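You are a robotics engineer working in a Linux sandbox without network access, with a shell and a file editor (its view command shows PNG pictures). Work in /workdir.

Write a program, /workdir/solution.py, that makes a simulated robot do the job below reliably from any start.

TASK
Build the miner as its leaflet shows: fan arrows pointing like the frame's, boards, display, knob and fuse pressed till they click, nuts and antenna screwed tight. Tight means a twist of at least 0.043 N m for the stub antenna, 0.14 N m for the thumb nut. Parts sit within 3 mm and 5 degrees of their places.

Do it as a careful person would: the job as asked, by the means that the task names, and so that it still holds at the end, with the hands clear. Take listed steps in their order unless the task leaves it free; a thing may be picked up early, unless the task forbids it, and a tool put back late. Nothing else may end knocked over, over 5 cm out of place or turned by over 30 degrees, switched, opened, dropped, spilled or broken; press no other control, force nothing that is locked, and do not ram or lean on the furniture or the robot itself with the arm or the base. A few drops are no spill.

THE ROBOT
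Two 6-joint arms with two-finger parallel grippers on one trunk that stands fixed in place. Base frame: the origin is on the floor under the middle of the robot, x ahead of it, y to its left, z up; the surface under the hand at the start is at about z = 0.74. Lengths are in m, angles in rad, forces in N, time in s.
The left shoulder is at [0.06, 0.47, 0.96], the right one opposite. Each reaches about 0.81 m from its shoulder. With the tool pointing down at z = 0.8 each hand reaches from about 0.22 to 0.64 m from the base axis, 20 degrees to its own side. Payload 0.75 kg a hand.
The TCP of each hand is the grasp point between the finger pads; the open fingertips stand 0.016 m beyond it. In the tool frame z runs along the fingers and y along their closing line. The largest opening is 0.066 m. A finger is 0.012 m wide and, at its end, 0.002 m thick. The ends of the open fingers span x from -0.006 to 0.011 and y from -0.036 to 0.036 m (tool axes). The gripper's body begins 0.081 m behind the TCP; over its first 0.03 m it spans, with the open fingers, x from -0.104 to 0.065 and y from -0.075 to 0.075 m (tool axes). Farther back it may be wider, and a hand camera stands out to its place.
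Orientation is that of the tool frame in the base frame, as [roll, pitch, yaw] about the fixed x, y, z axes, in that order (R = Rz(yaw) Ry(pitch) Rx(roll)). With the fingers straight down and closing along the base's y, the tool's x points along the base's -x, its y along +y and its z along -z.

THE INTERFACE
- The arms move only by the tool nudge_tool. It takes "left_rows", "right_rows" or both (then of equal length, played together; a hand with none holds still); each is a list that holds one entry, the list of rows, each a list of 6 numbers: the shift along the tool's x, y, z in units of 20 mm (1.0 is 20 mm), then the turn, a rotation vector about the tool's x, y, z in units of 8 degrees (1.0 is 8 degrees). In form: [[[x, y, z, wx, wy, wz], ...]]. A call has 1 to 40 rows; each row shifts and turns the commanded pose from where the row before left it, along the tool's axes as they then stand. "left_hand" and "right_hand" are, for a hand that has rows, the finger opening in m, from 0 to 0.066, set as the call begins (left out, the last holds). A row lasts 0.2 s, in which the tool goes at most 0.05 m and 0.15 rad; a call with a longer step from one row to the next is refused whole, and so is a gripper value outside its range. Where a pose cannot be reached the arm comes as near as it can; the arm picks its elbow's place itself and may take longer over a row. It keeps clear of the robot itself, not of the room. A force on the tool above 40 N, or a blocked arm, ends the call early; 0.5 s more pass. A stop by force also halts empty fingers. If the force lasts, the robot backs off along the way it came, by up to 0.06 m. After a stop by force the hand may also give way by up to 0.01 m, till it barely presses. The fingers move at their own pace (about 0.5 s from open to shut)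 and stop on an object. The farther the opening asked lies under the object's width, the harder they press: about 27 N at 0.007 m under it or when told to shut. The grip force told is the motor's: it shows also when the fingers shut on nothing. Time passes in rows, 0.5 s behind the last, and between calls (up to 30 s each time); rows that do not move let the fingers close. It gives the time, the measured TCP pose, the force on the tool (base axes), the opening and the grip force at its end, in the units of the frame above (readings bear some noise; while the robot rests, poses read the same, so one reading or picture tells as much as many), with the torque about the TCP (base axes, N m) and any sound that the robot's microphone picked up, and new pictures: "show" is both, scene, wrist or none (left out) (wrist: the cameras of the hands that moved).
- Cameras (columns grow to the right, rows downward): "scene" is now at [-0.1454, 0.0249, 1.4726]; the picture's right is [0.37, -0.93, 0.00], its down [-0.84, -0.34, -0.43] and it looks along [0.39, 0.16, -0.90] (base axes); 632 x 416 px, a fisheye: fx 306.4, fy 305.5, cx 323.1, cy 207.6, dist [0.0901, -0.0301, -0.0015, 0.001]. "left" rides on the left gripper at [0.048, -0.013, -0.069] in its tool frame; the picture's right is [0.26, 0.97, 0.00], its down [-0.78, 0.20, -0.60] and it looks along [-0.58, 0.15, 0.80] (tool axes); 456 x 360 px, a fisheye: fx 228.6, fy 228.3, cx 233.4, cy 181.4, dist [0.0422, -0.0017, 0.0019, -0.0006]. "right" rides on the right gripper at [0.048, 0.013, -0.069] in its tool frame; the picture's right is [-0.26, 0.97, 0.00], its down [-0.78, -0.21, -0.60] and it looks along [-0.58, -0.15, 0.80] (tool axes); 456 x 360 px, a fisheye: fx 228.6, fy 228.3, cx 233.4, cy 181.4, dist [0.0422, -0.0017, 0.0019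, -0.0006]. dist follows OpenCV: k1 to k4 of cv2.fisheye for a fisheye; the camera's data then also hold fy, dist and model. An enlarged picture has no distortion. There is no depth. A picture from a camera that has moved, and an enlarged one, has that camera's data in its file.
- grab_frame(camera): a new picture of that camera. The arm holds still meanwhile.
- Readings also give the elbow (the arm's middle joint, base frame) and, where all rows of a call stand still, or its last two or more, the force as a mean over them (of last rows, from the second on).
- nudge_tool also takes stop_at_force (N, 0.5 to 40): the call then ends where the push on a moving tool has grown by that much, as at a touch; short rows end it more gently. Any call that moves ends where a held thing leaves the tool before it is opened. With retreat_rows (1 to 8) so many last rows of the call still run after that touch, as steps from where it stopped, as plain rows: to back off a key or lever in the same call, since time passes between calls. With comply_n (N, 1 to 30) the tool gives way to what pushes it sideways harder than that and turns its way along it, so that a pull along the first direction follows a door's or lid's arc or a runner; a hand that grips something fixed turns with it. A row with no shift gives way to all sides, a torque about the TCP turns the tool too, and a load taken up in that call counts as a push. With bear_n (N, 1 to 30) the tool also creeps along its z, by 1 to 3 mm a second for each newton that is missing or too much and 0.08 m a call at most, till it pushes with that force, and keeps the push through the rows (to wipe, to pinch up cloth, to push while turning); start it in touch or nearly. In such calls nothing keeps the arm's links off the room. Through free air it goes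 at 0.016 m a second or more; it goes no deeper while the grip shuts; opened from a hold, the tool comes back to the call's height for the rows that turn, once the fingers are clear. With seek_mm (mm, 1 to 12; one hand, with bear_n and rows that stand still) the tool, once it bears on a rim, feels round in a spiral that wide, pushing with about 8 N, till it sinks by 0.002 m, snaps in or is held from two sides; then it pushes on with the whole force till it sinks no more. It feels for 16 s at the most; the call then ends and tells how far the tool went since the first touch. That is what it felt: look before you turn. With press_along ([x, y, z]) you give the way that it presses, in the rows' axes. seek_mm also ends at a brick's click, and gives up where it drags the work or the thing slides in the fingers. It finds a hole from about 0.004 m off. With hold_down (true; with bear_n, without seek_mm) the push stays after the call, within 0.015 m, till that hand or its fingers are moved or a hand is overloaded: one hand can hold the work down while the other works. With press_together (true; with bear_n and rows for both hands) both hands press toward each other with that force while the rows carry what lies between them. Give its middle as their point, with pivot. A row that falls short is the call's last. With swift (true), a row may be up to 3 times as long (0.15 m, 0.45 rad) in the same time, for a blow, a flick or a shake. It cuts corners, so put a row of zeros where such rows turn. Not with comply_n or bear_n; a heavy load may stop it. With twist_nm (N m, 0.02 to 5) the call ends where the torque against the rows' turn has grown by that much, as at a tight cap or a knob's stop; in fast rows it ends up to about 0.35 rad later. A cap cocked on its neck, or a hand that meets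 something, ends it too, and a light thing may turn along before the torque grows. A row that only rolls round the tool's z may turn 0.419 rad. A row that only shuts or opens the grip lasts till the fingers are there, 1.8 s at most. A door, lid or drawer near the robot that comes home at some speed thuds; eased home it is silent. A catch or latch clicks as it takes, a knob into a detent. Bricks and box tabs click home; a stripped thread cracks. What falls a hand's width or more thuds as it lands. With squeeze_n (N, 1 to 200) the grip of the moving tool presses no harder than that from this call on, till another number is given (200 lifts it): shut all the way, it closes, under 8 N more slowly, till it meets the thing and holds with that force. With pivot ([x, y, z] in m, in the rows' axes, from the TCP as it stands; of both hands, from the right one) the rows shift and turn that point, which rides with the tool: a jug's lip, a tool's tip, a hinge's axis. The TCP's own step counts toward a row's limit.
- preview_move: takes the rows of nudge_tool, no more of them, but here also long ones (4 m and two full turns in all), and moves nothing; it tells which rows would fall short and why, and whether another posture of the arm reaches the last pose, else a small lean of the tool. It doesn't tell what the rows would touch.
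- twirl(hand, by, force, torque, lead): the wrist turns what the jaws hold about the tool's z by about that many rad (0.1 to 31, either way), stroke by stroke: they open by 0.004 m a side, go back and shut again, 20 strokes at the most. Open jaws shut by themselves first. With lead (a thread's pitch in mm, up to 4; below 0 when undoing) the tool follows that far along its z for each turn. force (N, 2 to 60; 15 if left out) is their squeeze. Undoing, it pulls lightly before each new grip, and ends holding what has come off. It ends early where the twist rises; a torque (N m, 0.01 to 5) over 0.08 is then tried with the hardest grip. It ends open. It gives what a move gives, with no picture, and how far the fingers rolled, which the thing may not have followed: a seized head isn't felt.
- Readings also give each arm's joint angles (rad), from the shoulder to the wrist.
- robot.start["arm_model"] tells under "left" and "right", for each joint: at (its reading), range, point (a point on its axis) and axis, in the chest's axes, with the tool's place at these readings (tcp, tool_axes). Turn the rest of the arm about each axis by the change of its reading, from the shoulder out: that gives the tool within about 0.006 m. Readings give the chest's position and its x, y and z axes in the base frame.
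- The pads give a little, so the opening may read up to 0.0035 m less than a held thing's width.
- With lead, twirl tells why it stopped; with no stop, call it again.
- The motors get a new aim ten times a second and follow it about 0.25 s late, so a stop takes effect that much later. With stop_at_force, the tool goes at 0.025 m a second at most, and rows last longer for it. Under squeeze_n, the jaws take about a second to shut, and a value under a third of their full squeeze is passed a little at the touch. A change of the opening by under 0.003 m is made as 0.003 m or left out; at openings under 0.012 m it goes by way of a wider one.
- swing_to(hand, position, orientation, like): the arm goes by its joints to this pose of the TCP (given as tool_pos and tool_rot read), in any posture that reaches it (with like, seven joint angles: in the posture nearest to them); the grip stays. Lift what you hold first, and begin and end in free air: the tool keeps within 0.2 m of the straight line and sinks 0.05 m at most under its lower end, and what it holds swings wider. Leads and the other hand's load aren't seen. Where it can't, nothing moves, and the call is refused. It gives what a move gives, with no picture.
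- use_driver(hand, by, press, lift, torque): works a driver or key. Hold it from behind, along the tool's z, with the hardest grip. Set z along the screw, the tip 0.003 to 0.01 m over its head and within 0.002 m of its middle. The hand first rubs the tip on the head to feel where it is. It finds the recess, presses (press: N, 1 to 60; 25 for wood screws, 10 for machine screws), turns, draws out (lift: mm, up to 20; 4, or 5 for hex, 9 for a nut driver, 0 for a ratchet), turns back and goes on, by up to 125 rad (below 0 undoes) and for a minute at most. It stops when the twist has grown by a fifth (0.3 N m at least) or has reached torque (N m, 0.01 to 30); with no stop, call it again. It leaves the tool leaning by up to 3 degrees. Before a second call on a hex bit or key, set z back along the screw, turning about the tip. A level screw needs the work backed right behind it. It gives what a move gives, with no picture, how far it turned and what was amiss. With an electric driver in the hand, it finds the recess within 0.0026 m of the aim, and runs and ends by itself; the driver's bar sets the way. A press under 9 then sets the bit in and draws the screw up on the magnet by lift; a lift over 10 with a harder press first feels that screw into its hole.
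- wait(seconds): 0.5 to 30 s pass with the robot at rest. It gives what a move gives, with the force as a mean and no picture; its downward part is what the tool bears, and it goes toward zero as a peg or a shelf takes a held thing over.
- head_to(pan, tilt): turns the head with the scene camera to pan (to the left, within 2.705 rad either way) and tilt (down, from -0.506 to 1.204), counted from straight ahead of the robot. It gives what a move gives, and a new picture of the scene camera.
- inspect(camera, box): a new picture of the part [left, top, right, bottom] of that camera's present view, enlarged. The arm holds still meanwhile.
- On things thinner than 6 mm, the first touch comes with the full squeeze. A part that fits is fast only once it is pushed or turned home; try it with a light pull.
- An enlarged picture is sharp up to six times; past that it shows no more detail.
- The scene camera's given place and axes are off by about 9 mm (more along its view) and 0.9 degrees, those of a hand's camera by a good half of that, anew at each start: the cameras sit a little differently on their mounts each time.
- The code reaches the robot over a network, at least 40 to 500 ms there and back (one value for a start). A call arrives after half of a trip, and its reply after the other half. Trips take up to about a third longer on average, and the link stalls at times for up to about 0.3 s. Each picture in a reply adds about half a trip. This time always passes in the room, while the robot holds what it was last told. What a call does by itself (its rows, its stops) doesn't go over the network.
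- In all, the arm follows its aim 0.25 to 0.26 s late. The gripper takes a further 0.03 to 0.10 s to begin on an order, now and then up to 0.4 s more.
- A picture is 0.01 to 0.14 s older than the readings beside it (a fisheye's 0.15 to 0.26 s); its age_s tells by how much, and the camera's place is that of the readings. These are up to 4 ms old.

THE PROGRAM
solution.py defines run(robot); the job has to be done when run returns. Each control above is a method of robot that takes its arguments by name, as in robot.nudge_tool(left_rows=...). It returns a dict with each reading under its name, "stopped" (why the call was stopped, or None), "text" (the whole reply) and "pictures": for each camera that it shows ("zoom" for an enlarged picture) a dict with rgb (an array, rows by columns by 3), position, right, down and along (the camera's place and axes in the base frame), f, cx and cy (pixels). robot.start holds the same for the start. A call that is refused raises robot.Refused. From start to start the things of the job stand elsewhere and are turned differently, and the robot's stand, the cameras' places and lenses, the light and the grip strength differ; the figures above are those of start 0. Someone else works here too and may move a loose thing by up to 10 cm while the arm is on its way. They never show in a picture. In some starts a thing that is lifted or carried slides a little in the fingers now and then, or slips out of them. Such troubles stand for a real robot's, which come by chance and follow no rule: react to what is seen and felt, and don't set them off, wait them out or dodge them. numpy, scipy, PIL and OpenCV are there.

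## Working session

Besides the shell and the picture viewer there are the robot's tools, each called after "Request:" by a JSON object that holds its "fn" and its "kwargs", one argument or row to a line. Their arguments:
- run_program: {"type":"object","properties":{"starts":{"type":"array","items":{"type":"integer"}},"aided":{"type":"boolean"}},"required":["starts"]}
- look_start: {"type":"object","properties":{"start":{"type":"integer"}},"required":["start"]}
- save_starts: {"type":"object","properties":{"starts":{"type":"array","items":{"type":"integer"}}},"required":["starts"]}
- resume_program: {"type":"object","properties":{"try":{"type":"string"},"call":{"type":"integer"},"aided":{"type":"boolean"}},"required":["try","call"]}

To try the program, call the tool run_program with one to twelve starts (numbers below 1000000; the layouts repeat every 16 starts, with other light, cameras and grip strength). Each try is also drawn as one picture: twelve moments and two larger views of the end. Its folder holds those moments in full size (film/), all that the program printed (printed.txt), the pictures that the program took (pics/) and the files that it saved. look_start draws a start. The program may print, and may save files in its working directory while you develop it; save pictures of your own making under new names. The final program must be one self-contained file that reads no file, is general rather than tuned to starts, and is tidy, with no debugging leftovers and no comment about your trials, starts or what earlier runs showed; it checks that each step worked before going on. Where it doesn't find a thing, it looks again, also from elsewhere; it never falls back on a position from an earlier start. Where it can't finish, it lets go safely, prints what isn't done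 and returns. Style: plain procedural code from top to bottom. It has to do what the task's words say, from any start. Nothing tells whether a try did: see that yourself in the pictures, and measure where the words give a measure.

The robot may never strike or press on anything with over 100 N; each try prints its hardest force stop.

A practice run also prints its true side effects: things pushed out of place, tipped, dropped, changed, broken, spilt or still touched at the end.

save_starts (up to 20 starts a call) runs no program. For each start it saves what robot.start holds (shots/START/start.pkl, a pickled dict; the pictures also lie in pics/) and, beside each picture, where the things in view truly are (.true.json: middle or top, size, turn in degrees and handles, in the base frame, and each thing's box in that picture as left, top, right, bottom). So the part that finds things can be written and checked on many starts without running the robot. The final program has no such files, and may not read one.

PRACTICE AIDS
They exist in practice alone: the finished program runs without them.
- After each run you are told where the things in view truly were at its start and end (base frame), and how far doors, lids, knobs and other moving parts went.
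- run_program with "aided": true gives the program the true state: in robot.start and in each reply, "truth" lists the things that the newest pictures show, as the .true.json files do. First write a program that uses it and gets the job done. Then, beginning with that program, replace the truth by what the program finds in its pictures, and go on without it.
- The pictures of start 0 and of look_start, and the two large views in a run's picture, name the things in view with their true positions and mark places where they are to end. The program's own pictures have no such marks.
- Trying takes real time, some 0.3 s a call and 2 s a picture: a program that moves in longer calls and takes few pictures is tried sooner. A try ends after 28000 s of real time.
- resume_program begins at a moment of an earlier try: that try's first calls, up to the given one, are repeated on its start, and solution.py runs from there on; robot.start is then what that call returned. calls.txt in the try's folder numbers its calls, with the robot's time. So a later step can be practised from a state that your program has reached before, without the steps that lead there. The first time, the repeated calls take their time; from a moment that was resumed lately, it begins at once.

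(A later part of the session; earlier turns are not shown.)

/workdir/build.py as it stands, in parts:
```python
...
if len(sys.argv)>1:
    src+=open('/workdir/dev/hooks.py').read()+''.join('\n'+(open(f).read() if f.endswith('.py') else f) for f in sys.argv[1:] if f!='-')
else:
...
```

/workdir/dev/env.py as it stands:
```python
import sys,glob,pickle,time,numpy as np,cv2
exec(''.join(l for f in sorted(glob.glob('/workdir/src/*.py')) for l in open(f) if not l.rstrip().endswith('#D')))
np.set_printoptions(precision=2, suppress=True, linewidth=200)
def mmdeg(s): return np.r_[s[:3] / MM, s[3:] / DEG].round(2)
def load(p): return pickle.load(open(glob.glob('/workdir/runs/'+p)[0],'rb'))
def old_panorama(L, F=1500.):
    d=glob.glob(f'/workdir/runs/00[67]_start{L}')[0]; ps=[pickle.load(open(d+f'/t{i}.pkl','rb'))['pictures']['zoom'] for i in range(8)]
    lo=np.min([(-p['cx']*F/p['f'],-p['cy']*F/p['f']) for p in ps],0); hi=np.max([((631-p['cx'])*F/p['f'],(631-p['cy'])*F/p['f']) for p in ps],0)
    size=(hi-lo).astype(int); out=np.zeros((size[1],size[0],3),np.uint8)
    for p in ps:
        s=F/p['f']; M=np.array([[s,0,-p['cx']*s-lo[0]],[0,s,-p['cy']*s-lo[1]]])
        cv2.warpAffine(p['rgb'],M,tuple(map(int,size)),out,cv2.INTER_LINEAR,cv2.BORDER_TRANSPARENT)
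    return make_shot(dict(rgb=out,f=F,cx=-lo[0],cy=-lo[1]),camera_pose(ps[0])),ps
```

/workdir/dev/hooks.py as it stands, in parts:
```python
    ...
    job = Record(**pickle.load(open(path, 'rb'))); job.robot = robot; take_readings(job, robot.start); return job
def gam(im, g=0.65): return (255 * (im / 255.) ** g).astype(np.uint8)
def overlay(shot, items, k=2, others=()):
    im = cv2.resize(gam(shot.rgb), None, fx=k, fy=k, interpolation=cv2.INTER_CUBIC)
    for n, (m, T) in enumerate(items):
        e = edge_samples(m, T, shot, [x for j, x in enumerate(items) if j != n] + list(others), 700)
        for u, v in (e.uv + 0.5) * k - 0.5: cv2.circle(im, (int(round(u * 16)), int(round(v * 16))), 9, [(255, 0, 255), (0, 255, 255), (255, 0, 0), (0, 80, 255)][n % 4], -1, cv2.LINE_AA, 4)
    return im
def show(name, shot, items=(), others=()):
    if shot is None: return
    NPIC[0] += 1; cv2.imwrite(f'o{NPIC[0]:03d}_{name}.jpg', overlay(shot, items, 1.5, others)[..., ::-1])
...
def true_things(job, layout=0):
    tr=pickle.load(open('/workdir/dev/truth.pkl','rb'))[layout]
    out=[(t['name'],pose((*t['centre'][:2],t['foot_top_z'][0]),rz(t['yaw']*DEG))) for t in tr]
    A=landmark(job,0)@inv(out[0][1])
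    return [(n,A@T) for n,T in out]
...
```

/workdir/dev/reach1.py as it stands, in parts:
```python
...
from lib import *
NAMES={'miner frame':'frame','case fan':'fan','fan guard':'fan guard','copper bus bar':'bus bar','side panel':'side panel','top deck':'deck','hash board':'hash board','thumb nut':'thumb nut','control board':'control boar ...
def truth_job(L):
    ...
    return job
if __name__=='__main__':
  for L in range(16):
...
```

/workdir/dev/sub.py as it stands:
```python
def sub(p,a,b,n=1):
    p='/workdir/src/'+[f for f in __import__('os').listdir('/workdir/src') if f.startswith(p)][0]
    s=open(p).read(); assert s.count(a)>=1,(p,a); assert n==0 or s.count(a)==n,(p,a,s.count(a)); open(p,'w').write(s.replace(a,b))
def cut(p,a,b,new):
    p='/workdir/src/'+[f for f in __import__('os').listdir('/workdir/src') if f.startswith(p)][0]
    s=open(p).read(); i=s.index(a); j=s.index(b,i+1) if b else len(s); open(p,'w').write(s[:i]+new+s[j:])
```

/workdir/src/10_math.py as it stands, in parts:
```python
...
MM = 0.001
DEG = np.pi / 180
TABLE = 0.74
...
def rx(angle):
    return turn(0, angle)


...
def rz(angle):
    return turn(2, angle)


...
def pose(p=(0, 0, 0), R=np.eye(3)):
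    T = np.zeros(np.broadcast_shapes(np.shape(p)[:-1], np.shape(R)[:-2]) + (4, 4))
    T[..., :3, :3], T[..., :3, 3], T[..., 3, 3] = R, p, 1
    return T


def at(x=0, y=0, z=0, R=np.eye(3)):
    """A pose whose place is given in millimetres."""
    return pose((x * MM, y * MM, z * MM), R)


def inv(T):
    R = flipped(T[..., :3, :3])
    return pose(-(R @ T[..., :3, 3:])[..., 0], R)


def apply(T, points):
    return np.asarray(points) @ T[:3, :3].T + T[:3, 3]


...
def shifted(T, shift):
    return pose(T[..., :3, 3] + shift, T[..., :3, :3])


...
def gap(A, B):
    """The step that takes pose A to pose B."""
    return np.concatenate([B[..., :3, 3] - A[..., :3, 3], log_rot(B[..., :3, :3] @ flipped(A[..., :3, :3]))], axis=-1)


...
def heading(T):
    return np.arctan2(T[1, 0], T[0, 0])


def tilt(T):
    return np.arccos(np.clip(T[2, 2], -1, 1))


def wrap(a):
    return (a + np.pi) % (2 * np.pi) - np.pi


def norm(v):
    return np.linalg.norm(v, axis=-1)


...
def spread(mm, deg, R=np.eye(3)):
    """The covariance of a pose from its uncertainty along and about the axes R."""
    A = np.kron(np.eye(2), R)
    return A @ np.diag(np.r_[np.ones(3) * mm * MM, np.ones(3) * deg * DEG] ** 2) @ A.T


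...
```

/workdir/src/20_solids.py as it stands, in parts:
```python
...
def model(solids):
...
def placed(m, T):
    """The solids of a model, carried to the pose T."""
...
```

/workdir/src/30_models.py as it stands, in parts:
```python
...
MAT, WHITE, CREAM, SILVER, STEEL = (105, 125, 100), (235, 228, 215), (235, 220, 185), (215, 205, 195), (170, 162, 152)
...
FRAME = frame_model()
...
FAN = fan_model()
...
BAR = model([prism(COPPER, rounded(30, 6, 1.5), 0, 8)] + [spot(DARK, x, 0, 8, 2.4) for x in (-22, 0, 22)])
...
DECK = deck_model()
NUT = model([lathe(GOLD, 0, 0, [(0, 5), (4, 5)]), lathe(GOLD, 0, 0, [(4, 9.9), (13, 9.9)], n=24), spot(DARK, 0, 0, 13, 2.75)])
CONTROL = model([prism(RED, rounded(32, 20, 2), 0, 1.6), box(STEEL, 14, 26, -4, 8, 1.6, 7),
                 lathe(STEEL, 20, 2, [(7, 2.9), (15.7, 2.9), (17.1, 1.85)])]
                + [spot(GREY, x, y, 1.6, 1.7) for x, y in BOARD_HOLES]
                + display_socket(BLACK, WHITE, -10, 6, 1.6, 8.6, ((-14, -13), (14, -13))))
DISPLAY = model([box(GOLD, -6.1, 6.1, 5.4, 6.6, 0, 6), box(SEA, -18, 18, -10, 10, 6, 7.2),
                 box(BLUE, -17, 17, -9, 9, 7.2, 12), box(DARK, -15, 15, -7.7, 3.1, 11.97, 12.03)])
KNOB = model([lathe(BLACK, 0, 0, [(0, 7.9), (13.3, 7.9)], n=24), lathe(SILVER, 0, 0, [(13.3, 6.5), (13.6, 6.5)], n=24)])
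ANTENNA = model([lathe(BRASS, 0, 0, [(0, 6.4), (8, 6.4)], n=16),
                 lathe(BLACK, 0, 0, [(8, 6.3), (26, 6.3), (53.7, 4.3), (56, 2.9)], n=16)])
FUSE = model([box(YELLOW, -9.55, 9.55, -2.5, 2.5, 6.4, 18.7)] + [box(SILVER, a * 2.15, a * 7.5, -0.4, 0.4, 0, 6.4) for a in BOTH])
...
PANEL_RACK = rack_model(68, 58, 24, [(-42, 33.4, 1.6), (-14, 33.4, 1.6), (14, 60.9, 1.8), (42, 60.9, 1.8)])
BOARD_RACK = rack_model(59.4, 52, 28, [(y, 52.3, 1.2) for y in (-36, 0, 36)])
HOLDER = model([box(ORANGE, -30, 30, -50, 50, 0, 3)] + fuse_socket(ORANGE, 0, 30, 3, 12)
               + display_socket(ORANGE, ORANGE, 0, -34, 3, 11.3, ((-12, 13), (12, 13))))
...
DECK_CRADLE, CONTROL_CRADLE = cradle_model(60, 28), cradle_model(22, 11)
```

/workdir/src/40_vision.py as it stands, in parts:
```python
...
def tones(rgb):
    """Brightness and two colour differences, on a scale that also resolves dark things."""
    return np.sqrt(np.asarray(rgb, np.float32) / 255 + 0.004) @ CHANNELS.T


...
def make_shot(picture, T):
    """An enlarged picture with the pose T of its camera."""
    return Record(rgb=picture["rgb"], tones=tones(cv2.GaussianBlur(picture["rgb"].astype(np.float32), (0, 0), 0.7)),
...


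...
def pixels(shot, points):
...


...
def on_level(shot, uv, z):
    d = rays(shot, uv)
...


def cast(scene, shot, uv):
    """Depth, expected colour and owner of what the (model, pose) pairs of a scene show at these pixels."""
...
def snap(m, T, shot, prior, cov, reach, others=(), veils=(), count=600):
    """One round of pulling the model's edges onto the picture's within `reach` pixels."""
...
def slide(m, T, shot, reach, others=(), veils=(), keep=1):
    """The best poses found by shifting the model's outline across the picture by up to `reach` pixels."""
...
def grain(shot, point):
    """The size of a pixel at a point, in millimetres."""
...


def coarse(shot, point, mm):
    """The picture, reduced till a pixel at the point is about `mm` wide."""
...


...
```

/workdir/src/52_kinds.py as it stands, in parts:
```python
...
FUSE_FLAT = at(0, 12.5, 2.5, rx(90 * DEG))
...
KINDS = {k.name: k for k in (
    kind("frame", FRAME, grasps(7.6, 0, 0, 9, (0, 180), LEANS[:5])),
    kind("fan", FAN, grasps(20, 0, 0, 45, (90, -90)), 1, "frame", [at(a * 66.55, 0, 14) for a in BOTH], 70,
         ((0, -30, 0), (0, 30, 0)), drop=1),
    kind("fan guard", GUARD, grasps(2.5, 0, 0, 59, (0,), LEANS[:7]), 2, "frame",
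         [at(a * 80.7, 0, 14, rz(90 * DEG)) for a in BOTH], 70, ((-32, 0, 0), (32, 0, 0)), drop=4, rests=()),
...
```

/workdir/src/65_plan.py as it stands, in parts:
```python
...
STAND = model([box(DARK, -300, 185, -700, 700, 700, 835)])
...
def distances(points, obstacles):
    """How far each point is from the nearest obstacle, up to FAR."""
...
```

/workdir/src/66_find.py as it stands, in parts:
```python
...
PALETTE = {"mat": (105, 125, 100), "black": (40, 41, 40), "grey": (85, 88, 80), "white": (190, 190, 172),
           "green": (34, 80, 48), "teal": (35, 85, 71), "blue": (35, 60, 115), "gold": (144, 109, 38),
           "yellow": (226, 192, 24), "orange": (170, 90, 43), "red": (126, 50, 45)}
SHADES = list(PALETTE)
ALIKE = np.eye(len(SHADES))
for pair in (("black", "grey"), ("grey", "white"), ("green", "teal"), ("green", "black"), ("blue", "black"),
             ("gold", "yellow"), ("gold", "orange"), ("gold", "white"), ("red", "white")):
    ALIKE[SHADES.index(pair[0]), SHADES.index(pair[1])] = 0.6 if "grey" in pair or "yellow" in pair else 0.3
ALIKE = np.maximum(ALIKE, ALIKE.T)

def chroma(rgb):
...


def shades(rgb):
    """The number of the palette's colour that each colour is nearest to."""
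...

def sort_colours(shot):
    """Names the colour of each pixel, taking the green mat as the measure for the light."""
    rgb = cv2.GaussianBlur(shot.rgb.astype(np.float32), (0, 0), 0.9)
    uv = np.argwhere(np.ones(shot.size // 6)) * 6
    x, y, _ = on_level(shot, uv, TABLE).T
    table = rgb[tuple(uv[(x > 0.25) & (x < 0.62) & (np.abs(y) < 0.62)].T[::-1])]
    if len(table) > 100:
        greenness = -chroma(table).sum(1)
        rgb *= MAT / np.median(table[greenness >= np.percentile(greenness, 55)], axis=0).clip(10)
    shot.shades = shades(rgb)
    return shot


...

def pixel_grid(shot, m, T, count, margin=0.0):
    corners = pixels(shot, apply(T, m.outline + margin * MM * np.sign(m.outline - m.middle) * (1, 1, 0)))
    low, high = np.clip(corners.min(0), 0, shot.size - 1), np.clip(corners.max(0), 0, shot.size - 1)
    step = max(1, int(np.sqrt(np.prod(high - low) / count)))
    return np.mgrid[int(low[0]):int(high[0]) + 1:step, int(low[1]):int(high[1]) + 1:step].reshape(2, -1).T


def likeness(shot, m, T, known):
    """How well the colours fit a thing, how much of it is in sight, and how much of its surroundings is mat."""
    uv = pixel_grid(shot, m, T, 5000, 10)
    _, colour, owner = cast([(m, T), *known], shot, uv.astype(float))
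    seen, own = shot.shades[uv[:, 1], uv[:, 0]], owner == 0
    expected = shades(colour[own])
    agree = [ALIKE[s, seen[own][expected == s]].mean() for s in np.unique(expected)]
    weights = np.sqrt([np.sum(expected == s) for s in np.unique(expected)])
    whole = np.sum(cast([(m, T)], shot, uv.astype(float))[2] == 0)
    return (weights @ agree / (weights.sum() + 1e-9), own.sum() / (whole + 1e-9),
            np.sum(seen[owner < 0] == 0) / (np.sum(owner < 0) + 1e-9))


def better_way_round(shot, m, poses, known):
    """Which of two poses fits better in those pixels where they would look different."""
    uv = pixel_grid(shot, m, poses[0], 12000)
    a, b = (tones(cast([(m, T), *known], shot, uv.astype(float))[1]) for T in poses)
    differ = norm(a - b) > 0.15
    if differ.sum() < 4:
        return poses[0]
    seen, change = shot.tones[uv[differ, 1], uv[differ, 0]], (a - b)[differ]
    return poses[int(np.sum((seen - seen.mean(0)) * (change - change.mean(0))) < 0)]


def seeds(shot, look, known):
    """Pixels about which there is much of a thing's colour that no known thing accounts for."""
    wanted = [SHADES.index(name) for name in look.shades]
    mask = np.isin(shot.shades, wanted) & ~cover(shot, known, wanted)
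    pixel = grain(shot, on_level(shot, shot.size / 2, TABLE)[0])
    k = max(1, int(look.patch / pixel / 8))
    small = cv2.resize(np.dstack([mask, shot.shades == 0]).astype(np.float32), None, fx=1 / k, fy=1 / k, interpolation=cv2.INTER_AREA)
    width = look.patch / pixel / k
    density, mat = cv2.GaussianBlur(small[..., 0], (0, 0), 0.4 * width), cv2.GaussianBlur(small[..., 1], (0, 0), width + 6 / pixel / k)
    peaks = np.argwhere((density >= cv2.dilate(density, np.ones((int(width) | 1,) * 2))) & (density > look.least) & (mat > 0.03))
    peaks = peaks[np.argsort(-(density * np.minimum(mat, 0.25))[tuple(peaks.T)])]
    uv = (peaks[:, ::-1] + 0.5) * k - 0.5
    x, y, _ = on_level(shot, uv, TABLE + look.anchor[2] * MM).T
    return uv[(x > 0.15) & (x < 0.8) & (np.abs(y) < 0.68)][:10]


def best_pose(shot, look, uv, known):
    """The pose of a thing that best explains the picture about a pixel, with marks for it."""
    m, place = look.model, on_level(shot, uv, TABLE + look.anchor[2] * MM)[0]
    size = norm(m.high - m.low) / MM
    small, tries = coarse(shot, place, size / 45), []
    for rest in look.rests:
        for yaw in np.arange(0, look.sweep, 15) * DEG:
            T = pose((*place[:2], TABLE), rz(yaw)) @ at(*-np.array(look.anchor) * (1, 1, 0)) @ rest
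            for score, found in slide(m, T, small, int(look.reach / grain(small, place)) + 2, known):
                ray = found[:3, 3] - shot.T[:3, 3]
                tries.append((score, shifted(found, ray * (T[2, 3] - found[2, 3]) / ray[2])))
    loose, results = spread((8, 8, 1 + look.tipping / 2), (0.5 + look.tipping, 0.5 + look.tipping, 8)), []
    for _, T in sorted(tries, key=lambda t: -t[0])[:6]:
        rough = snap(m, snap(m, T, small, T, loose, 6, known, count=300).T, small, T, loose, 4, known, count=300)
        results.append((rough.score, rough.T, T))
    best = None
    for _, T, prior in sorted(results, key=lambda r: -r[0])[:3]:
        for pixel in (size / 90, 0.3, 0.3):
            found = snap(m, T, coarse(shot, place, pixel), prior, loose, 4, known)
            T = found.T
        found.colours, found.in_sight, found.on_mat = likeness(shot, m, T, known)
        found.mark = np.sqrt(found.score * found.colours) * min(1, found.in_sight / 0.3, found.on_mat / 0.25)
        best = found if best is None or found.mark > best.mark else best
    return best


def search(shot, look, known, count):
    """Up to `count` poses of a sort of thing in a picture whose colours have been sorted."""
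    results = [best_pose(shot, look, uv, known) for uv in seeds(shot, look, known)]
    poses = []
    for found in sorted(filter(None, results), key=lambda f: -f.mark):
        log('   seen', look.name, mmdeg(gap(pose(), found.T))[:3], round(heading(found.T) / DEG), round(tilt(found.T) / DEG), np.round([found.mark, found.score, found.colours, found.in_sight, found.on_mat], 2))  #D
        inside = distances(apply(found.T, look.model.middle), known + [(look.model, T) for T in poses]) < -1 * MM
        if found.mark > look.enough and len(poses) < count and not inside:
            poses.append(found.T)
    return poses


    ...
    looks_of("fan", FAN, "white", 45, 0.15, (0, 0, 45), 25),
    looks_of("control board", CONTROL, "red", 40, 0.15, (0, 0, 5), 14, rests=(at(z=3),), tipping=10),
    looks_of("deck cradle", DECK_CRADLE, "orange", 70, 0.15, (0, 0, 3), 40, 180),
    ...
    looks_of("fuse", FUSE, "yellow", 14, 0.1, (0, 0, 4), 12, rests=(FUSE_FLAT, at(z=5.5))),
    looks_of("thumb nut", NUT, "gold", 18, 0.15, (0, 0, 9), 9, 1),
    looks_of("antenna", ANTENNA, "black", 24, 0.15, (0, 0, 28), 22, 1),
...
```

```bash
cd /workdir && cat > /tmp/e.py <<'EOF'
exec(open('/workdir/dev/sub.py').read())
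cut('66','def better_way_round','def seeds','''def fits_better(shot, m, first, second, known):
    """Whether the second of two poses fits better in those pixels where they would look different."""
    uv = pixel_grid(shot, m, first, 12000)
    (_, a, own_a), (_, b, own_b) = (cast([(m, T), *known], shot, uv.astype(float)) for T in (first, second))
    change = tones(b) - tones(a)
    differ = (norm(change) > 0.15) & (own_a <= 0) & (own_b <= 0)
    if differ.sum() < 4:
        return False
    seen, change = shot.tones[uv[differ, 1], uv[differ, 0]], change[differ]
    return np.sum((seen - seen.mean(0)) * (change - change.mean(0))) > 0


''')
cut('66','def best_pose',None,'''def looseness(look):
    return spread((8, 8, 1 + look.tipping / 2), (0.5 + look.tipping, 0.5 + look.tipping, 8))


def slid(shot, look, T, reach, known):
    """The best pose, with its score, that a thing gets by sliding up to `reach` millimetres at its height."""
    small = coarse(shot, T[:3, 3], look.size / 45)
    for score, found in slide(look.model, T, small, int(reach / grain(small, T[:3, 3])) + 2, known):
        ray = found[:3, 3] - shot.T[:3, 3]
        return score, shifted(found, ray * (T[2, 3] - found[2, 3]) / ray[2])
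    return 0.0, T


def judged(shot, look, prior, known, pixel_sizes=None):
    """The pose near `prior` that fits the picture's edges, with a mark for edges, colours and surroundings."""
    found = Record(T=prior)
    for pixel in (look.size / 45, look.size / 45, look.size / 90, 0.3, 0.3):
        found = snap(look.model, found.T, coarse(shot, prior[:3, 3], pixel), prior, looseness(look), 4, known, count=400)
    found.colours, found.in_sight, found.on_mat = likeness(shot, look.model, found.T, known)
    found.mark = np.sqrt(found.score * found.colours) * min(1, found.in_sight / 0.25, found.on_mat / 0.25)
    return found


def best_pose(shot, look, uv, known):
    """The pose of a thing that best explains the picture about a pixel."""
    place, tries = on_level(shot, uv, TABLE + look.anchor[2] * MM)[0], []
    for rest in look.rests:
        for yaw in np.arange(0, look.sweep, 15) * DEG:
            T = pose((*place[:2], TABLE), rz(yaw)) @ at(*-np.array(look.anchor) * (1, 1, 0)) @ rest
            tries.append((*slid(shot, look, T, look.reach, known), rest))
    small = coarse(shot, place, look.size / 45)
    tries = [(snap(look.model, T, small, T, looseness(look), 6, known, count=300).score, T, rest)
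             for _, T, rest in sorted(tries, key=lambda t: -t[0])[:8]]
    found, rest = max(((judged(shot, look, T, known), rest) for _, T, rest in sorted(tries, key=lambda t: -t[0])[:3]),
                      key=lambda t: t[0].mark)
    if look.sweep == 360 and found.mark > 0.35:
        half_turn = inv(rest) @ at(R=rz(np.pi)) @ rest
        turned = judged(shot, look, slid(shot, look, found.T @ half_turn, 10, known)[1], known)
        close = abs(turned.mark - found.mark) < 0.1
        if fits_better(shot, look.model, found.T, turned.T, known) if close else turned.mark > found.mark:
            return turned
    return found


def search(shot, look, known, count):
    """Up to `count` poses of a sort of thing in a picture whose colours have been sorted."""
    poses = []
    for found in sorted((best_pose(shot, look, uv, known) for uv in seeds(shot, look, known)), key=lambda f: -f.mark):
        log('   seen', look.name, mmdeg(gap(pose(), found.T))[:3], round(heading(found.T) / DEG), round(tilt(found.T) / DEG), np.round([found.mark, found.score, found.colours, found.in_sight, found.on_mat], 2))  #D
        inside = distances(apply(found.T, look.model.middle), known + [(look.model, T) for T in poses]) < -1 * MM
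        if found.mark > CONVINCING and len(poses) < count and not inside:
            poses.append(found.T)
    return poses


CONVINCING = 0.55
RACKED = {"board rack": (BOARD_RACK, [("hash board", at(0, y + 0.7, 5, rx(2.8 * DEG))) for y in (-36, 0, 36)]),
          "panel rack": (PANEL_RACK, [("fan guard", at(0, y, 5)) for y in (-42, -14)] + [("side panel", at(0, y, 5)) for y in (14, 42)])}


def filled(name):
    rack, parts = RACKED[name]
    return model(rack.solids + [s for part, T in parts for s in placed(KINDS[part].model, T)])


def looks_of(name, m, names, patch, least, anchor, reach, sweep=360, rests=None, tipping=0, count=1):
    """How to find a thing: patches of the shades `names`, `patch` millimetres wide, lie within `reach` of its point `anchor`."""
    rests = rests or (KINDS[name].rests if name in KINDS else (pose(),))
    return Record(name=name, model=m, shades=names.split(), patch=patch, least=least, anchor=anchor, reach=reach, sweep=sweep,
                  rests=rests, tipping=tipping, count=count, size=norm(m.high - m.low) / MM)


LOOKS = {look.name: look for look in (
    looks_of("frame", FRAME, "green", 60, 0.08, (0, 0, 8), 30),
    looks_of("board rack", filled("board rack"), "gold", 110, 0.008, (0, 0, 66), 40),
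    looks_of("panel rack", filled("panel rack"), "teal", 80, 0.04, (0, 28, 80), 20),
    looks_of("deck", DECK, "white grey", 110, 0.4, (0, 0, 8), 35, rests=(at(z=6),), tipping=7),
    looks_of("fan", FAN, "white", 45, 0.15, (0, 0, 45), 25, count=2),
    looks_of("control board", CONTROL, "red", 40, 0.15, (0, 0, 5), 14, rests=(at(z=3),), tipping=10),
    looks_of("deck cradle", DECK_CRADLE, "orange", 70, 0.15, (0, 0, 3), 40, 180),
    looks_of("holder", HOLDER, "orange", 70, 0.3, (0, 0, 4), 25),
    looks_of("control cradle", CONTROL_CRADLE, "orange", 30, 0.2, (0, 0, 5), 14, 180),
    looks_of("bus bar", BAR, "orange", 30, 0.12, (0, 0, 6), 20, 180, count=2),
    looks_of("display", DISPLAY, "blue", 24, 0.06, (0, 0, 7), 10),
    looks_of("fuse", FUSE, "yellow", 14, 0.1, (0, 0, 4), 12, rests=(FUSE_FLAT, at(z=5.5))),
    looks_of("thumb nut", NUT, "gold", 18, 0.15, (0, 0, 9), 9, 1, count=2),
    looks_of("antenna", ANTENNA, "black", 24, 0.15, (0, 0, 28), 22, 1),
    looks_of("knob", KNOB, "black", 14, 0.15, (0, 0, 6), 12, 1))}


''')
sub('66',', known, pixel_sizes=None)',', known)')
EOF
python3 /tmp/e.py; cat > dev/det.py <<'EOF'
import sys
exec(open('/workdir/dev/env.py').read().replace("if not l.rstrip().endswith('#D')",""))
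LINES=[]
def log(*a): LINES.append(' '.join(map(str,a)))
exec(open('/workdir/dev/hooks.py').read().split('def gam(')[1].split('def show(')[0].join(['def gam(','']))
def pan(S):
    if S<16: return old_panorama(S)[0]
    d=load(f'06[23]_start{S}/s001_pan.pkl'); return make_shot(d['picture'],d['T'])
def detect(s):
    sort_colours(s); known=[(STAND,pose())]; out=[]
    for n,look in LOOKS.items():
        for T in search(s,look,known,look.count): known.append((look.model,T)); out.append((n,T))
    return out,known[1:]
TR=pickle.load(open('/workdir/dev/truth.pkl','rb'))
NAMES={'miner frame':'frame','case fan':'fan','copper bus bar':'bus bar','top deck':'deck','thumb nut':'thumb nut','control board':'control board','display module':'display'}
if __name__=='__main__':
    for L in map(int,sys.argv[1:]):
        t=time.time(); s=pan(L); LINES.clear(); out,known=detect(s); bad=[]
        for tt in TR[L%16]:
            n=NAMES.get(tt['name']); c=[T for a,T in out if a==n]
            if c:
                T=min(c,key=lambda T:norm(T[:2,3]-tt['centre'][:2])); d=norm(T[:2,3]-tt['centre'][:2])/MM; y=wrap(heading(T)-tt['yaw']*DEG)/DEG
                if d>40 or (abs(y)>10 and n not in('thumb nut','bus bar')): bad.append((n,round(d),round(y)))
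        print(L,round(time.time()-t),'s missing',[n for n in LOOKS if sum(a==n for a,_ in out)<LOOKS[n].count],'bad',bad)
        open(f'/tmp/det{L}.txt','w').write('\n'.join(LINES)+'\n')
        im=overlay(s,known,1); pal=np.array(list(PALETTE.values()),np.uint8)[s.shades]
        cv2.imwrite(f'/tmp/det{L}.jpg',np.vstack([im[130:880,200:2200],pal[130:880,200:2200]])[...,::-1]); pickle.dump(out,open(f'/tmp/det{L}.pkl','wb'))
EOF
cat > dev/all.sh <<'EOF'
#!/bin/bash
# all.sh script first last: runs on two cores
export OMP_NUM_THREADS=1 OPENBLAS_NUM_THREADS=1
seq $2 $3 | xargs -P2 -n4 python3 /workdir/dev/$1 2>&1 | sort -n
EOF
chmod +x dev/all.sh; dev/all.sh det.py 16 31
```

```text
16 17 s missing ['deck cradle'] bad []
17 18 s missing ['fuse'] bad []
18 22 s missing ['thumb nut', 'knob'] bad [('thumb nut', 271, -87)]
19 15 s missing ['thumb nut', 'knob'] bad []
20 16 s missing ['deck', 'deck cradle'] bad []
21 18 s missing [] bad []
22 20 s missing ['holder'] bad [('bus bar', 250, -112)]
23 18 s missing ['board rack', 'panel rack', 'deck cradle', 'knob'] bad []
24 20 s missing ['board rack', 'deck', 'fan', 'knob'] bad [('fan', 306, 68)]
25 20 s missing ['board rack', 'bus bar'] bad [('bus bar', 159, 162)]
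26 17 s missing ['display', 'fuse'] bad []
27 18 s missing ['deck'] bad []
28 16 s missing ['board rack', 'knob'] bad []
29 16 s missing ['board rack'] bad []
30 19 s missing [] bad []
31 19 s missing ['deck cradle', 'knob'] bad []
```

```bash
cd /workdir && grep -H -E "rack" /tmp/det2[34589].txt | cut -c6-; grep -H "deck \[" /tmp/det2[047].txt | cut -c6-; grep -H knob /tmp/det{18,19,23,24,28,31}.txt | cut -c6- | head -20; python3 -c "
import cv2,numpy as np
a=[cv2.imread(f'/tmp/det{L}.jpg') for L in (24,23)]
cv2.imwrite('/tmp/w.jpg',cv2.resize(np.vstack([a[0],a[1][:750]]),None,fx=.62,fy=.62,interpolation=cv2.INTER_AREA))"
```

```text
det23.txt:   seen board rack [272.46 213.25 739.12] -86 1 [0.52 0.47 0.57 0.92 0.99]
det23.txt:   seen board rack [645.45  39.28 739.97] -74 0 [0.18 0.12 0.36 0.95 0.21]
det23.txt:   seen board rack [ 393.97 -182.55  739.86] -163 0 [0.15 0.09 0.24 1.   0.69]
det23.txt:   seen board rack [706.29 259.53 739.96] -147 0 [0.1  0.12 0.51 1.   0.1 ]
det23.txt:   seen board rack [ 393.05 -280.14  739.93] 169 0 [0.1  0.07 0.15 1.   0.74]
det23.txt:   seen board rack [780.49 682.15 740.  ] -122 0 [0.07 0.1  0.15 1.   0.14]
det23.txt:   seen board rack [322.75 -11.51 739.94] -75 0 [0.05 0.06 0.03 1.   0.91]
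det23.txt:   seen panel rack [458.12 304.45 739.53] -104 0 [0.54 0.45 0.65 1.   0.99]
det23.txt:   seen panel rack [372.06 466.01 740.05] 75 0 [0.09 0.07 0.12 1.   0.95]
det24.txt:   seen board rack [294.7  167.73 738.58] -89 0 [0.52 0.5  0.55 1.   0.99]
det24.txt:   seen board rack [679.36 297.49 740.05] 13 0 [0.27 0.16 0.47 1.   0.3 ]
det24.txt:   seen board rack [646.76  -1.77 739.99] 84 0 [0.17 0.17 0.31 1.   0.19]
det24.txt:   seen board rack [754.51 628.71 740.08] -134 0 [0.1  0.12 0.16 1.   0.17]
det24.txt:   seen board rack [ 778.88 -534.48  740.04] -156 0 [0.08 0.12 0.14 1.   0.15]
det24.txt:   seen board rack [ 539.51 -251.25  739.96] -86 0 [0.08 0.06 0.09 1.   0.72]
det24.txt:   seen board rack [784.25 145.08 740.04] -101 0 [0.03 0.16 0.43 1.   0.03]
det24.txt:   seen panel rack [492.97 268.71 739.41] -80 0 [0.61 0.51 0.72 1.   0.84]
det24.txt:   seen panel rack [340.68 275.66 740.06] 32 0 [0.08 0.08 0.08 1.   0.61]
det25.txt:   seen board rack [283.89 331.32 741.82] -58 0 [0.54 0.55 0.53 0.97 0.82]
det25.txt:   seen board rack [695.27 384.62 739.93] -14 0 [0.28 0.17 0.44 1.   0.49]
det25.txt:   seen board rack [380.61 -68.1  740.02] -162 0 [0.23 0.12 0.45 1.   0.71]
det25.txt:   seen board rack [ 408.89 -154.42  740.05] 93 0 [0.12 0.09 0.17 1.   0.71]
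det25.txt:   seen board rack [ 337.62 -313.28  739.95] -91 0 [0.09 0.09 0.1  1.   0.96]
det25.txt:   seen board rack [621.23  88.78 740.  ] 85 0 [0.08 0.12 0.27 0.97 0.11]
det25.txt:   seen board rack [ 768.28 -421.95  739.98] 74 0 [0.06 0.12 0.08 1.   0.14]
det25.txt:   seen board rack [ 632.69 -235.72  739.99] -169 0 [0.05 0.03 0.06 1.   0.89]
det25.txt:   seen panel rack [456.16 343.23 741.97] -99 1 [0.65 0.57 0.74 1.   0.88]
det28.txt:   seen board rack [310.34 123.71 739.35] -101 1 [0.52 0.51 0.53 1.   0.98]
det28.txt:   seen board rack [766.43 169.88 740.11] -172 0 [0.27 0.15 0.47 0.99 0.27]
det28.txt:   seen board rack [ 691.03 -112.91  739.77] -101 0 [0.21 0.15 0.34 1.   0.23]
det28.txt:   seen board rack [ 385.79 -362.32  740.05] -56 0 [0.14 0.14 0.13 1.   0.99]
det28.txt:   seen board rack [820.62 630.79 740.04] 170 0 [0.07 0.11 0.11 1.   0.16]
det28.txt:   seen panel rack [530.03 274.3  738.93] -91 1 [0.56 0.5  0.63 0.97 0.96]
det28.txt:   seen panel rack [402.71 448.97 740.14] 138 0 [0.07 0.06 0.09 1.   0.92]
det29.txt:   seen board rack [309.81 157.72 740.55] -117 0 [0.47 0.42 0.52 1.   0.89]
det29.txt:   seen board rack [751.51 172.74 740.08] 13 0 [0.29 0.17 0.5  1.   0.29]
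det29.txt:   seen board rack [ 431.18 -549.45  739.99] -96 0 [0.21 0.15 0.29 1.   0.86]
det29.txt:   seen board rack [ 741.31 -130.52  740.1 ] -97 0 [0.18 0.13 0.35 1.   0.21]
det29.txt:   seen board rack [513.81 -19.62 739.91] -176 0 [0.08 0.08 0.09 0.58 0.95]
det29.txt:   seen board rack [833.49 598.38 740.07] 134 0 [0.08 0.11 0.09 1.   0.21]
det29.txt:   seen board rack [ 423.43 -339.08  740.06] -29 0 [0.08 0.07 0.1  1.   0.78]
det29.txt:   seen panel rack [498.06 245.73 740.6 ] -112 0 [0.56 0.44 0.71 1.   0.96]
det24.txt:   seen deck [851.6  173.53 747.39] 97 5 [0.05 0.18 0.64 1.   0.03]
det18.txt:   seen knob [240.07 582.56 739.95] 1 0 [0.16 0.1  0.24 1.   0.71]
det18.txt:   seen knob [240.69 617.8  739.96] 1 0 [0.15 0.1  0.24 1.   0.7 ]
det18.txt:   seen knob [250.11 207.29 739.98] 1 0 [0.   0.   1.   0.01 0.87]
det18.txt:   seen knob [327.96 127.3  740.  ] 0 0 [0.   0.   1.   0.03 0.94]
det18.txt:   seen knob [292.07 217.96 739.98] -1 0 [0.   0.   0.53 0.04 0.94]
det18.txt:   seen knob [325.14 223.46 739.96] 0 0 [0.   0.   0.   0.   0.94]
det18.txt:   seen knob [343.32 132.2  739.98] 0 0 [0.   0.   0.   0.   0.95]
det18.txt:   seen knob [329.61 201.25 740.  ] 0 0 [0.   0.   0.   0.   0.91]
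det18.txt:   seen knob [334.1  175.52 740.  ] 0 0 [0.   0.   0.   0.   0.92]
det18.txt:   seen knob [275.65 117.71 740.01] 1 0 [0.   0.   0.39 0.09 0.89]
det19.txt:   seen knob [431.25 309.27 740.  ] 1 0 [0.53 0.45 0.63 0.56 1.  ]
det19.txt:   seen knob [ 240.01 -594.62  740.  ] 1 0 [0.2  0.15 0.27 1.   0.38]
det19.txt:   seen knob [ 238.52 -507.82  739.98] 1 0 [0.17 0.1  0.29 1.   0.74]
det19.txt:   seen knob [ 238.72 -527.41  739.97] 0 0 [0.17 0.1  0.28 1.   0.72]
det19.txt:   seen knob [259.33 361.83 739.98] 0 0 [0.07 0.52 0.38 0.04 0.93]
det19.txt:   seen knob [298.75 273.88 739.98] 0 0 [0.   0.   0.   0.   0.93]
det19.txt:   seen knob [231.55 368.99 739.99] -1 0 [0.   0.   0.56 0.01 0.95]
det19.txt:   seen knob [301.92 306.66 740.  ] 0 0 [0.   0.   0.   0.   0.89]
det19.txt:   seen knob [306.21 347.33 740.  ] 0 0 [0.   0.   0.6  0.01 0.93]
det19.txt:   seen knob [308.13 363.26 739.95] 1 0 [0.   0.   0.4  0.01 0.97]
```

View /tmp/w.jpg

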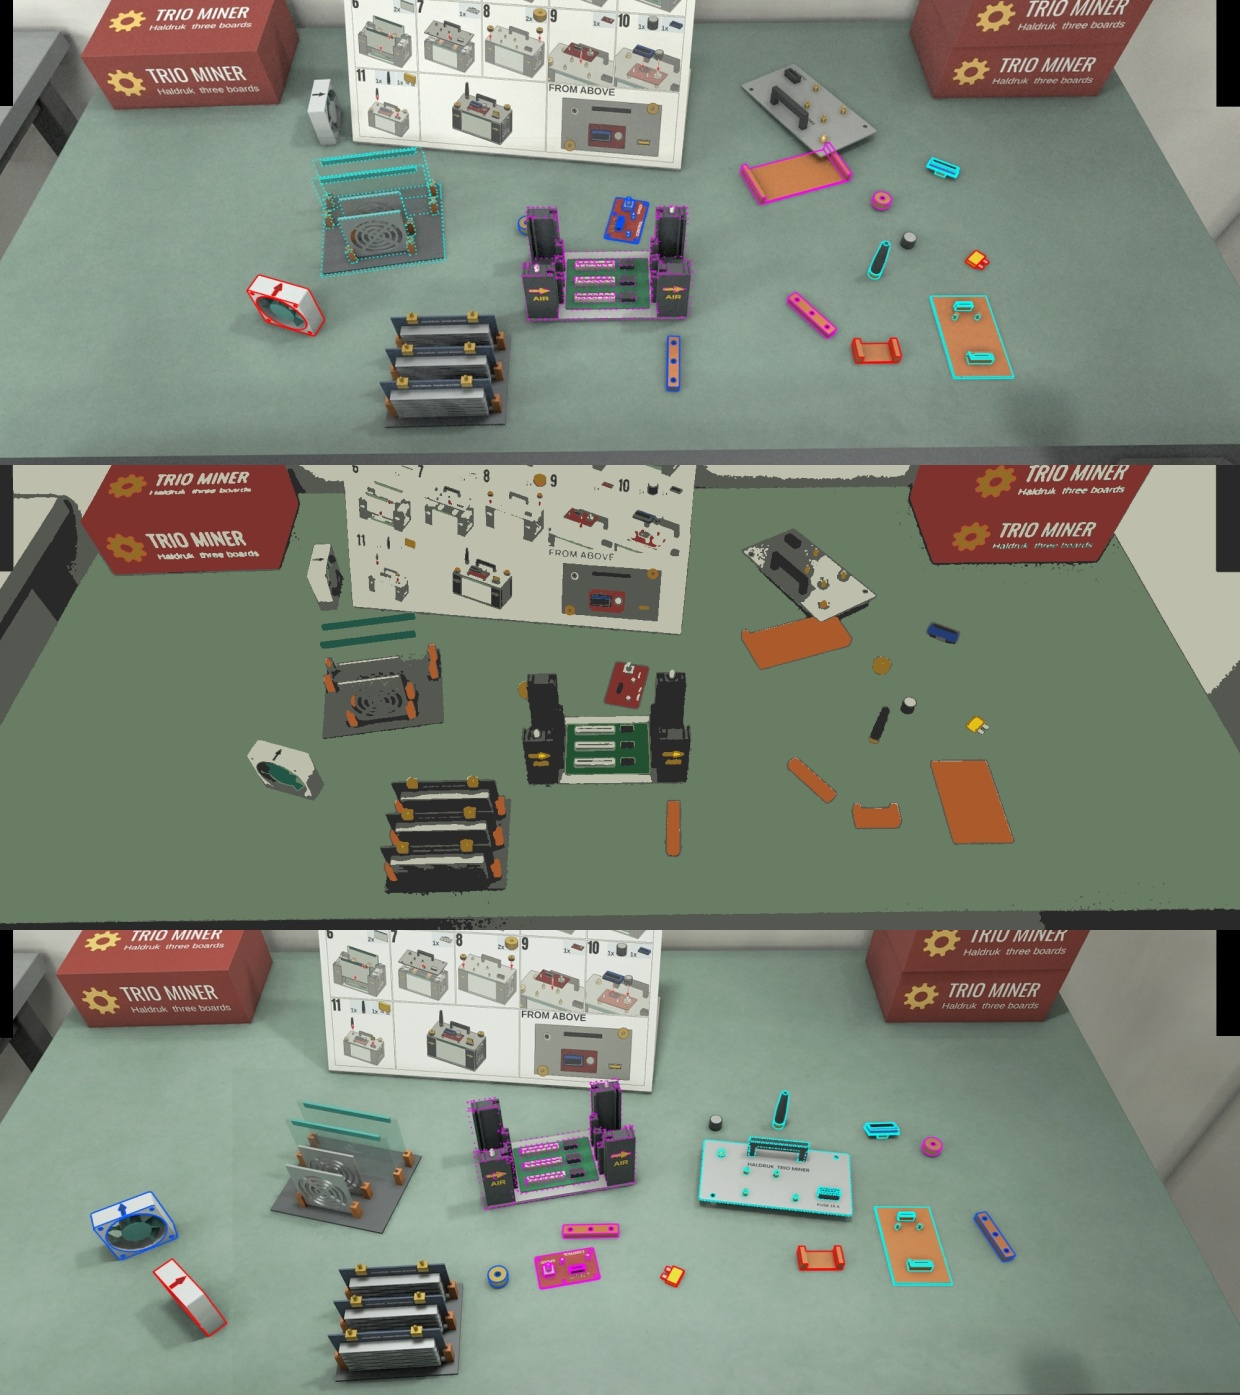

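```bash
cd /workdir && cat > /tmp/e.py <<'EOF'
exec(open('/workdir/dev/sub.py').read())
cut('66','def sort_colours','def pixel_grid','''def brush(shot, mm):
    return np.ones((int(mm / shot.grain) | 1,) * 2, np.uint8)


def sort_colours(shot):
    """Names the colour of each pixel, taking the green mat as the measure for the light, and marks the backdrop."""
    rgb = cv2.GaussianBlur(shot.rgb.astype(np.float32), (0, 0), 0.9)
    uv = np.argwhere(np.ones(shot.size // 6)) * 6
    x, y, _ = on_level(shot, uv, TABLE).T
    table = rgb[tuple(uv[(x > 0.25) & (x < 0.62) & (np.abs(y) < 0.62)].T[::-1])]
    if len(table) > 100:
        greenness = -chroma(table).sum(1)
        rgb *= MAT / np.median(table[greenness >= np.percentile(greenness, 55)], axis=0).clip(10)
    shot.shades, shot.grain = shades(rgb), grain(shot, on_level(shot, shot.size / 2, TABLE)[0])
    pale = np.isin(shot.shades, [SHADES.index("white"), SHADES.index("red")]).astype(np.uint8)
    cv2.drawContours(pale, cv2.findContours(pale, cv2.RETR_EXTERNAL, cv2.CHAIN_APPROX_SIMPLE)[0], -1, 1, -1)
    shot.backdrop = cv2.dilate(cv2.erode(pale, brush(shot, 120), borderValue=0), brush(shot, 128)) > 0
    return shot


def cover(shot, scene, wanted=None):
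    """A mask of what a scene covers, or of its solids that may show in one of the `wanted` shades."""
    mask = np.zeros(shot.size[::-1], np.uint8)
    for m, T in scene:
        for s in m.solids:
            points = np.vstack([np.linspace(s.starts, s.ends, 12).reshape(-1, 3)] if m is STAND else [s.corners])
            points = apply(T, points)[apply(inv(shot.T) @ T, points)[:, 2] > 0.02]
            if len(points) and (wanted is None or (not s.clear and ALIKE[shades(s.colour), wanted].max() > 0.25)):
                cv2.fillConvexPoly(mask, cv2.convexHull(np.round(np.clip(pixels(shot, points), -2e4, 2e4)).astype(np.int32)), 1)
    return cv2.dilate(mask, brush(shot, 6)) > 0


''')
cut('66','def seeds','def looseness','''def seeds(shot, look, known):
    """Pixels about which there is much of a thing's colour that no known thing accounts for."""
    wanted = [SHADES.index(name) for name in look.shades]
    mask = np.isin(shot.shades, wanted) & ~cover(shot, known, wanted) & ~shot.backdrop
    k = max(1, int(look.patch / shot.grain / 8))
    small = cv2.resize(np.dstack([mask, shot.shades == 0]).astype(np.float32), None, fx=1 / k, fy=1 / k, interpolation=cv2.INTER_AREA)
    width = look.patch / shot.grain / k
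    density = cv2.GaussianBlur(small[..., 0], (0, 0), 0.4 * width)
    mat = cv2.GaussianBlur(small[..., 1], (0, 0), width + 6 / shot.grain / k)
    peaks = np.argwhere((density >= cv2.dilate(density, np.ones((int(width) | 1,) * 2))) & (density > look.least) & (mat > 0.03))
    peaks = peaks[np.argsort(-(np.minimum(density, 3 * look.least) * mat)[tuple(peaks.T)])]
    uv = (peaks[:, ::-1] + 0.5) * k - 0.5
    x, y, _ = on_level(shot, uv, TABLE + look.anchor[2] * MM).T
    return uv[(x > 0.15) & (x < 0.82) & (np.abs(y) < 0.66)][:6 + 2 * look.count]


''')
sub('66','''ALIKE = np.maximum(ALIKE, ALIKE.T)''','''ALIKE = np.maximum(ALIKE, ALIKE.T)''')
sub('66','''("gold", "yellow"), ("gold", "orange"), ("gold", "white"), ("red", "white")):''','''("black", "white"), ("gold", "yellow"), ("gold", "orange"), ("gold", "white"), ("red", "white")):''')
sub('66','found.mark > CONVINCING','found.mark > look.enough')
sub('66','CONVINCING = 0.55\n','')
sub('66','tipping=0, count=1):','tipping=0, count=1, enough=0.55):')
sub('66','count=count, size','count=count, enough=enough, size')
sub('66','(0, 0, 66), 40)','(0, 0, 66), 40, enough=0.38)')
sub('66','(0, 28, 80), 20)','(0, 28, 80), 20, enough=0.38)')
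sub('66','"white grey", 110, 0.4','"white grey", 90, 0.2')
sub('66','KNOB, "black", 14, 0.15','KNOB, "black grey white", 14, 0.2')
EOF
python3 /tmp/e.py; dev/all.sh det.py 16 31
```

```text
16 12 s missing ['deck cradle'] bad []
17 15 s missing ['fuse'] bad []
18 13 s missing ['thumb nut'] bad [('thumb nut', 271, -87)]
19 14 s missing ['thumb nut'] bad []
20 15 s missing [] bad []
21 13 s missing [] bad []
22 12 s missing ['holder'] bad [('bus bar', 250, -112)]
23 13 s missing ['deck cradle'] bad []
24 10 s missing [] bad []
25 15 s missing ['bus bar'] bad [('bus bar', 159, 162)]
26 11 s missing ['display', 'fuse'] bad []
27 13 s missing [] bad []
28 13 s missing [] bad []
29 10 s missing [] bad []
30 13 s missing [] bad []
31 11 s missing ['deck cradle'] bad []
```

```bash
cd /workdir && grep -H -E "fuse" /tmp/det{17,26}.txt | cut -c6- | head -6; grep -H -E "holder|bus bar|cradle" /tmp/det22.txt | cut -c6- | awk '{ if ($0 ~ /\[0\.[3-9]/) print }'; python3 -c "
import cv2,numpy as np
a=[cv2.imread(f'/tmp/det{L}.jpg')[100:750,800:1900] for L in (17,22,26,20)]
cv2.imwrite('/tmp/w.jpg',cv2.resize(np.vstack([np.hstack(a[:2]),np.hstack(a[2:])]),None,fx=.7,fy=.7,interpolation=cv2.INTER_AREA))"
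```

```text
det17.txt:   seen fuse [ 378.03 -455.99  742.54] 85 90 [0.49 0.39 0.61 0.56 0.85]
det22.txt:   seen deck cradle [ 279.33 -278.14  739.94] 0 0 [0.57 0.37 0.88 0.9  0.9 ]
det22.txt:   seen control cradle [ 263.71 -174.8   740.03] 89 0 [0.9  0.85 0.96 1.   0.92]
det22.txt:   seen control cradle [280.7   81.99 739.98] 152 0 [0.46 0.35 0.6  1.   0.93]
det22.txt:   seen control cradle [ 530.54 -236.55  739.96] 107 0 [0.38 0.25 0.6  1.   0.85]
det22.txt:   seen bus bar [272.76  80.49 740.12] 153 0 [0.82 0.89 0.75 1.   0.96]
det22.txt:   seen bus bar [346.97 -71.11 740.14] 86 0 [0.7  0.61 0.81 0.28 0.75]
det22.txt:   seen bus bar [ 523.62 -231.5   739.91] 108 0 [0.69 0.71 0.67 1.   0.89]
```

View /tmp/w.jpg

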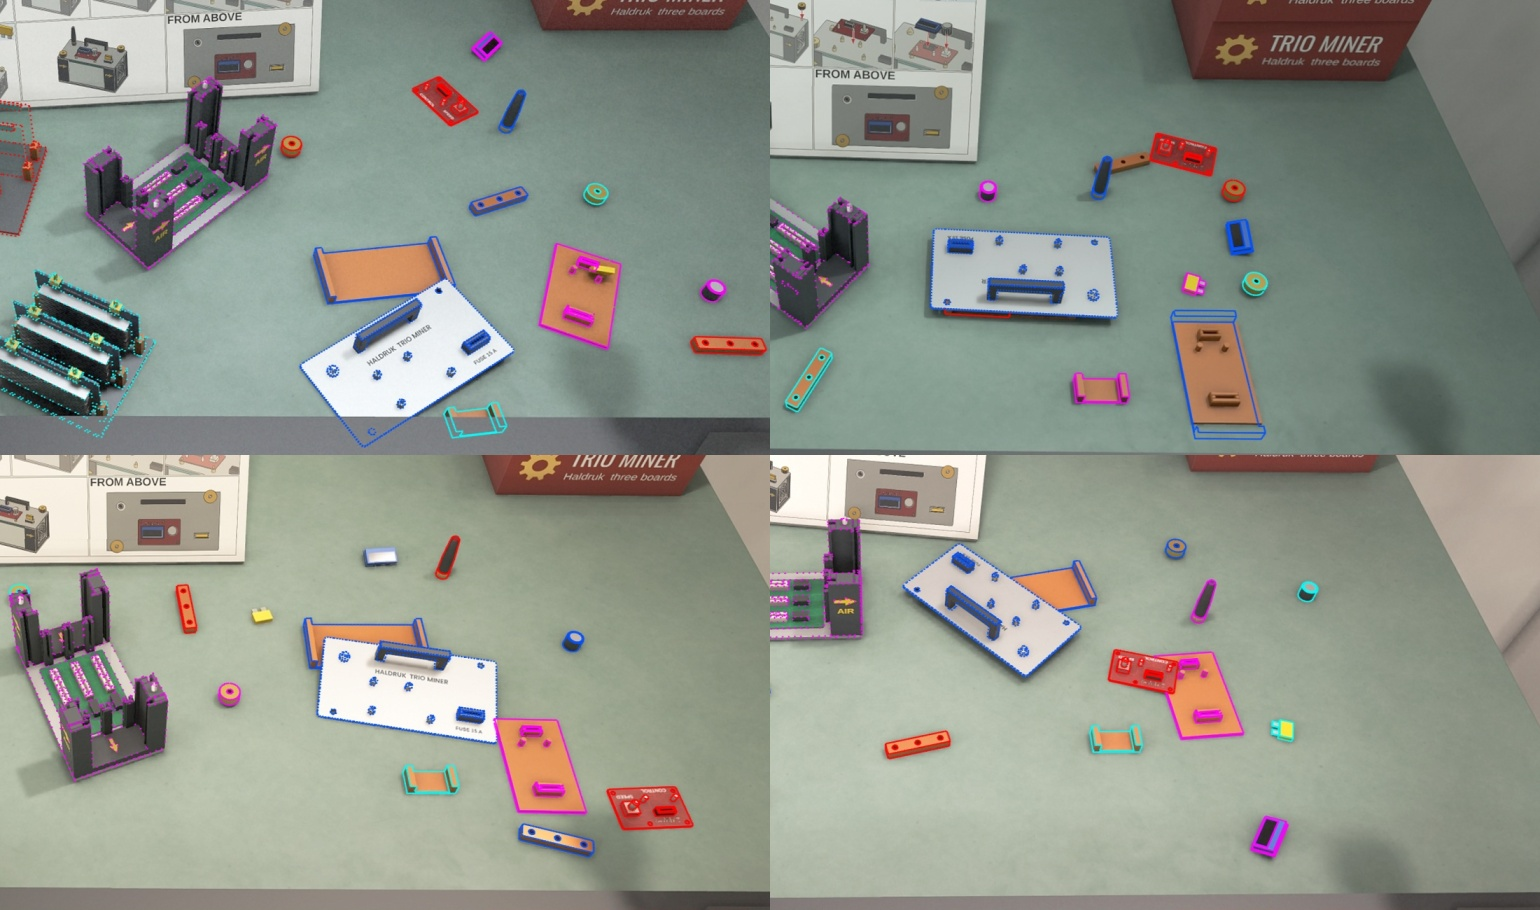

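```bash
cd /workdir && cat > /tmp/e.py <<'EOF'
import sys; sys.argv=['x']; __name__='x'
exec(open('/workdir/dev/det.py').read())
s=sort_colours(pan(26)); u,v=200+800+int(261/.7),130+100+int((615-455)/.7)
print(s.rgb[v-2:v+3,u-2:u+3].mean((0,1)), SHADES[s.shades[v,u]])
ims=[]
for S in (17,1,28,12):
    s=pan(S); T=dict(pickle.load(open(f'/tmp/det{S%16+16}.pkl','rb')))['holder']; u,v=pixels(s,T[:3,3]).astype(int)
    ims.append(cv2.resize(gam(s.rgb[v-100:v+100,u-100:u+100]),None,fx=2,fy=2,interpolation=cv2.INTER_CUBIC))
cv2.imwrite('/tmp/w.jpg',np.hstack(ims)[...,::-1])
EOF
python3 /tmp/e.py; grep fuse /tmp/det28.txt
```

```text
[254.72 234.08  53.  ] gold
   seen fuse [ 395.22 -319.76  745.41] 121 0 [0.71 0.66 0.77 0.99 0.97]
```

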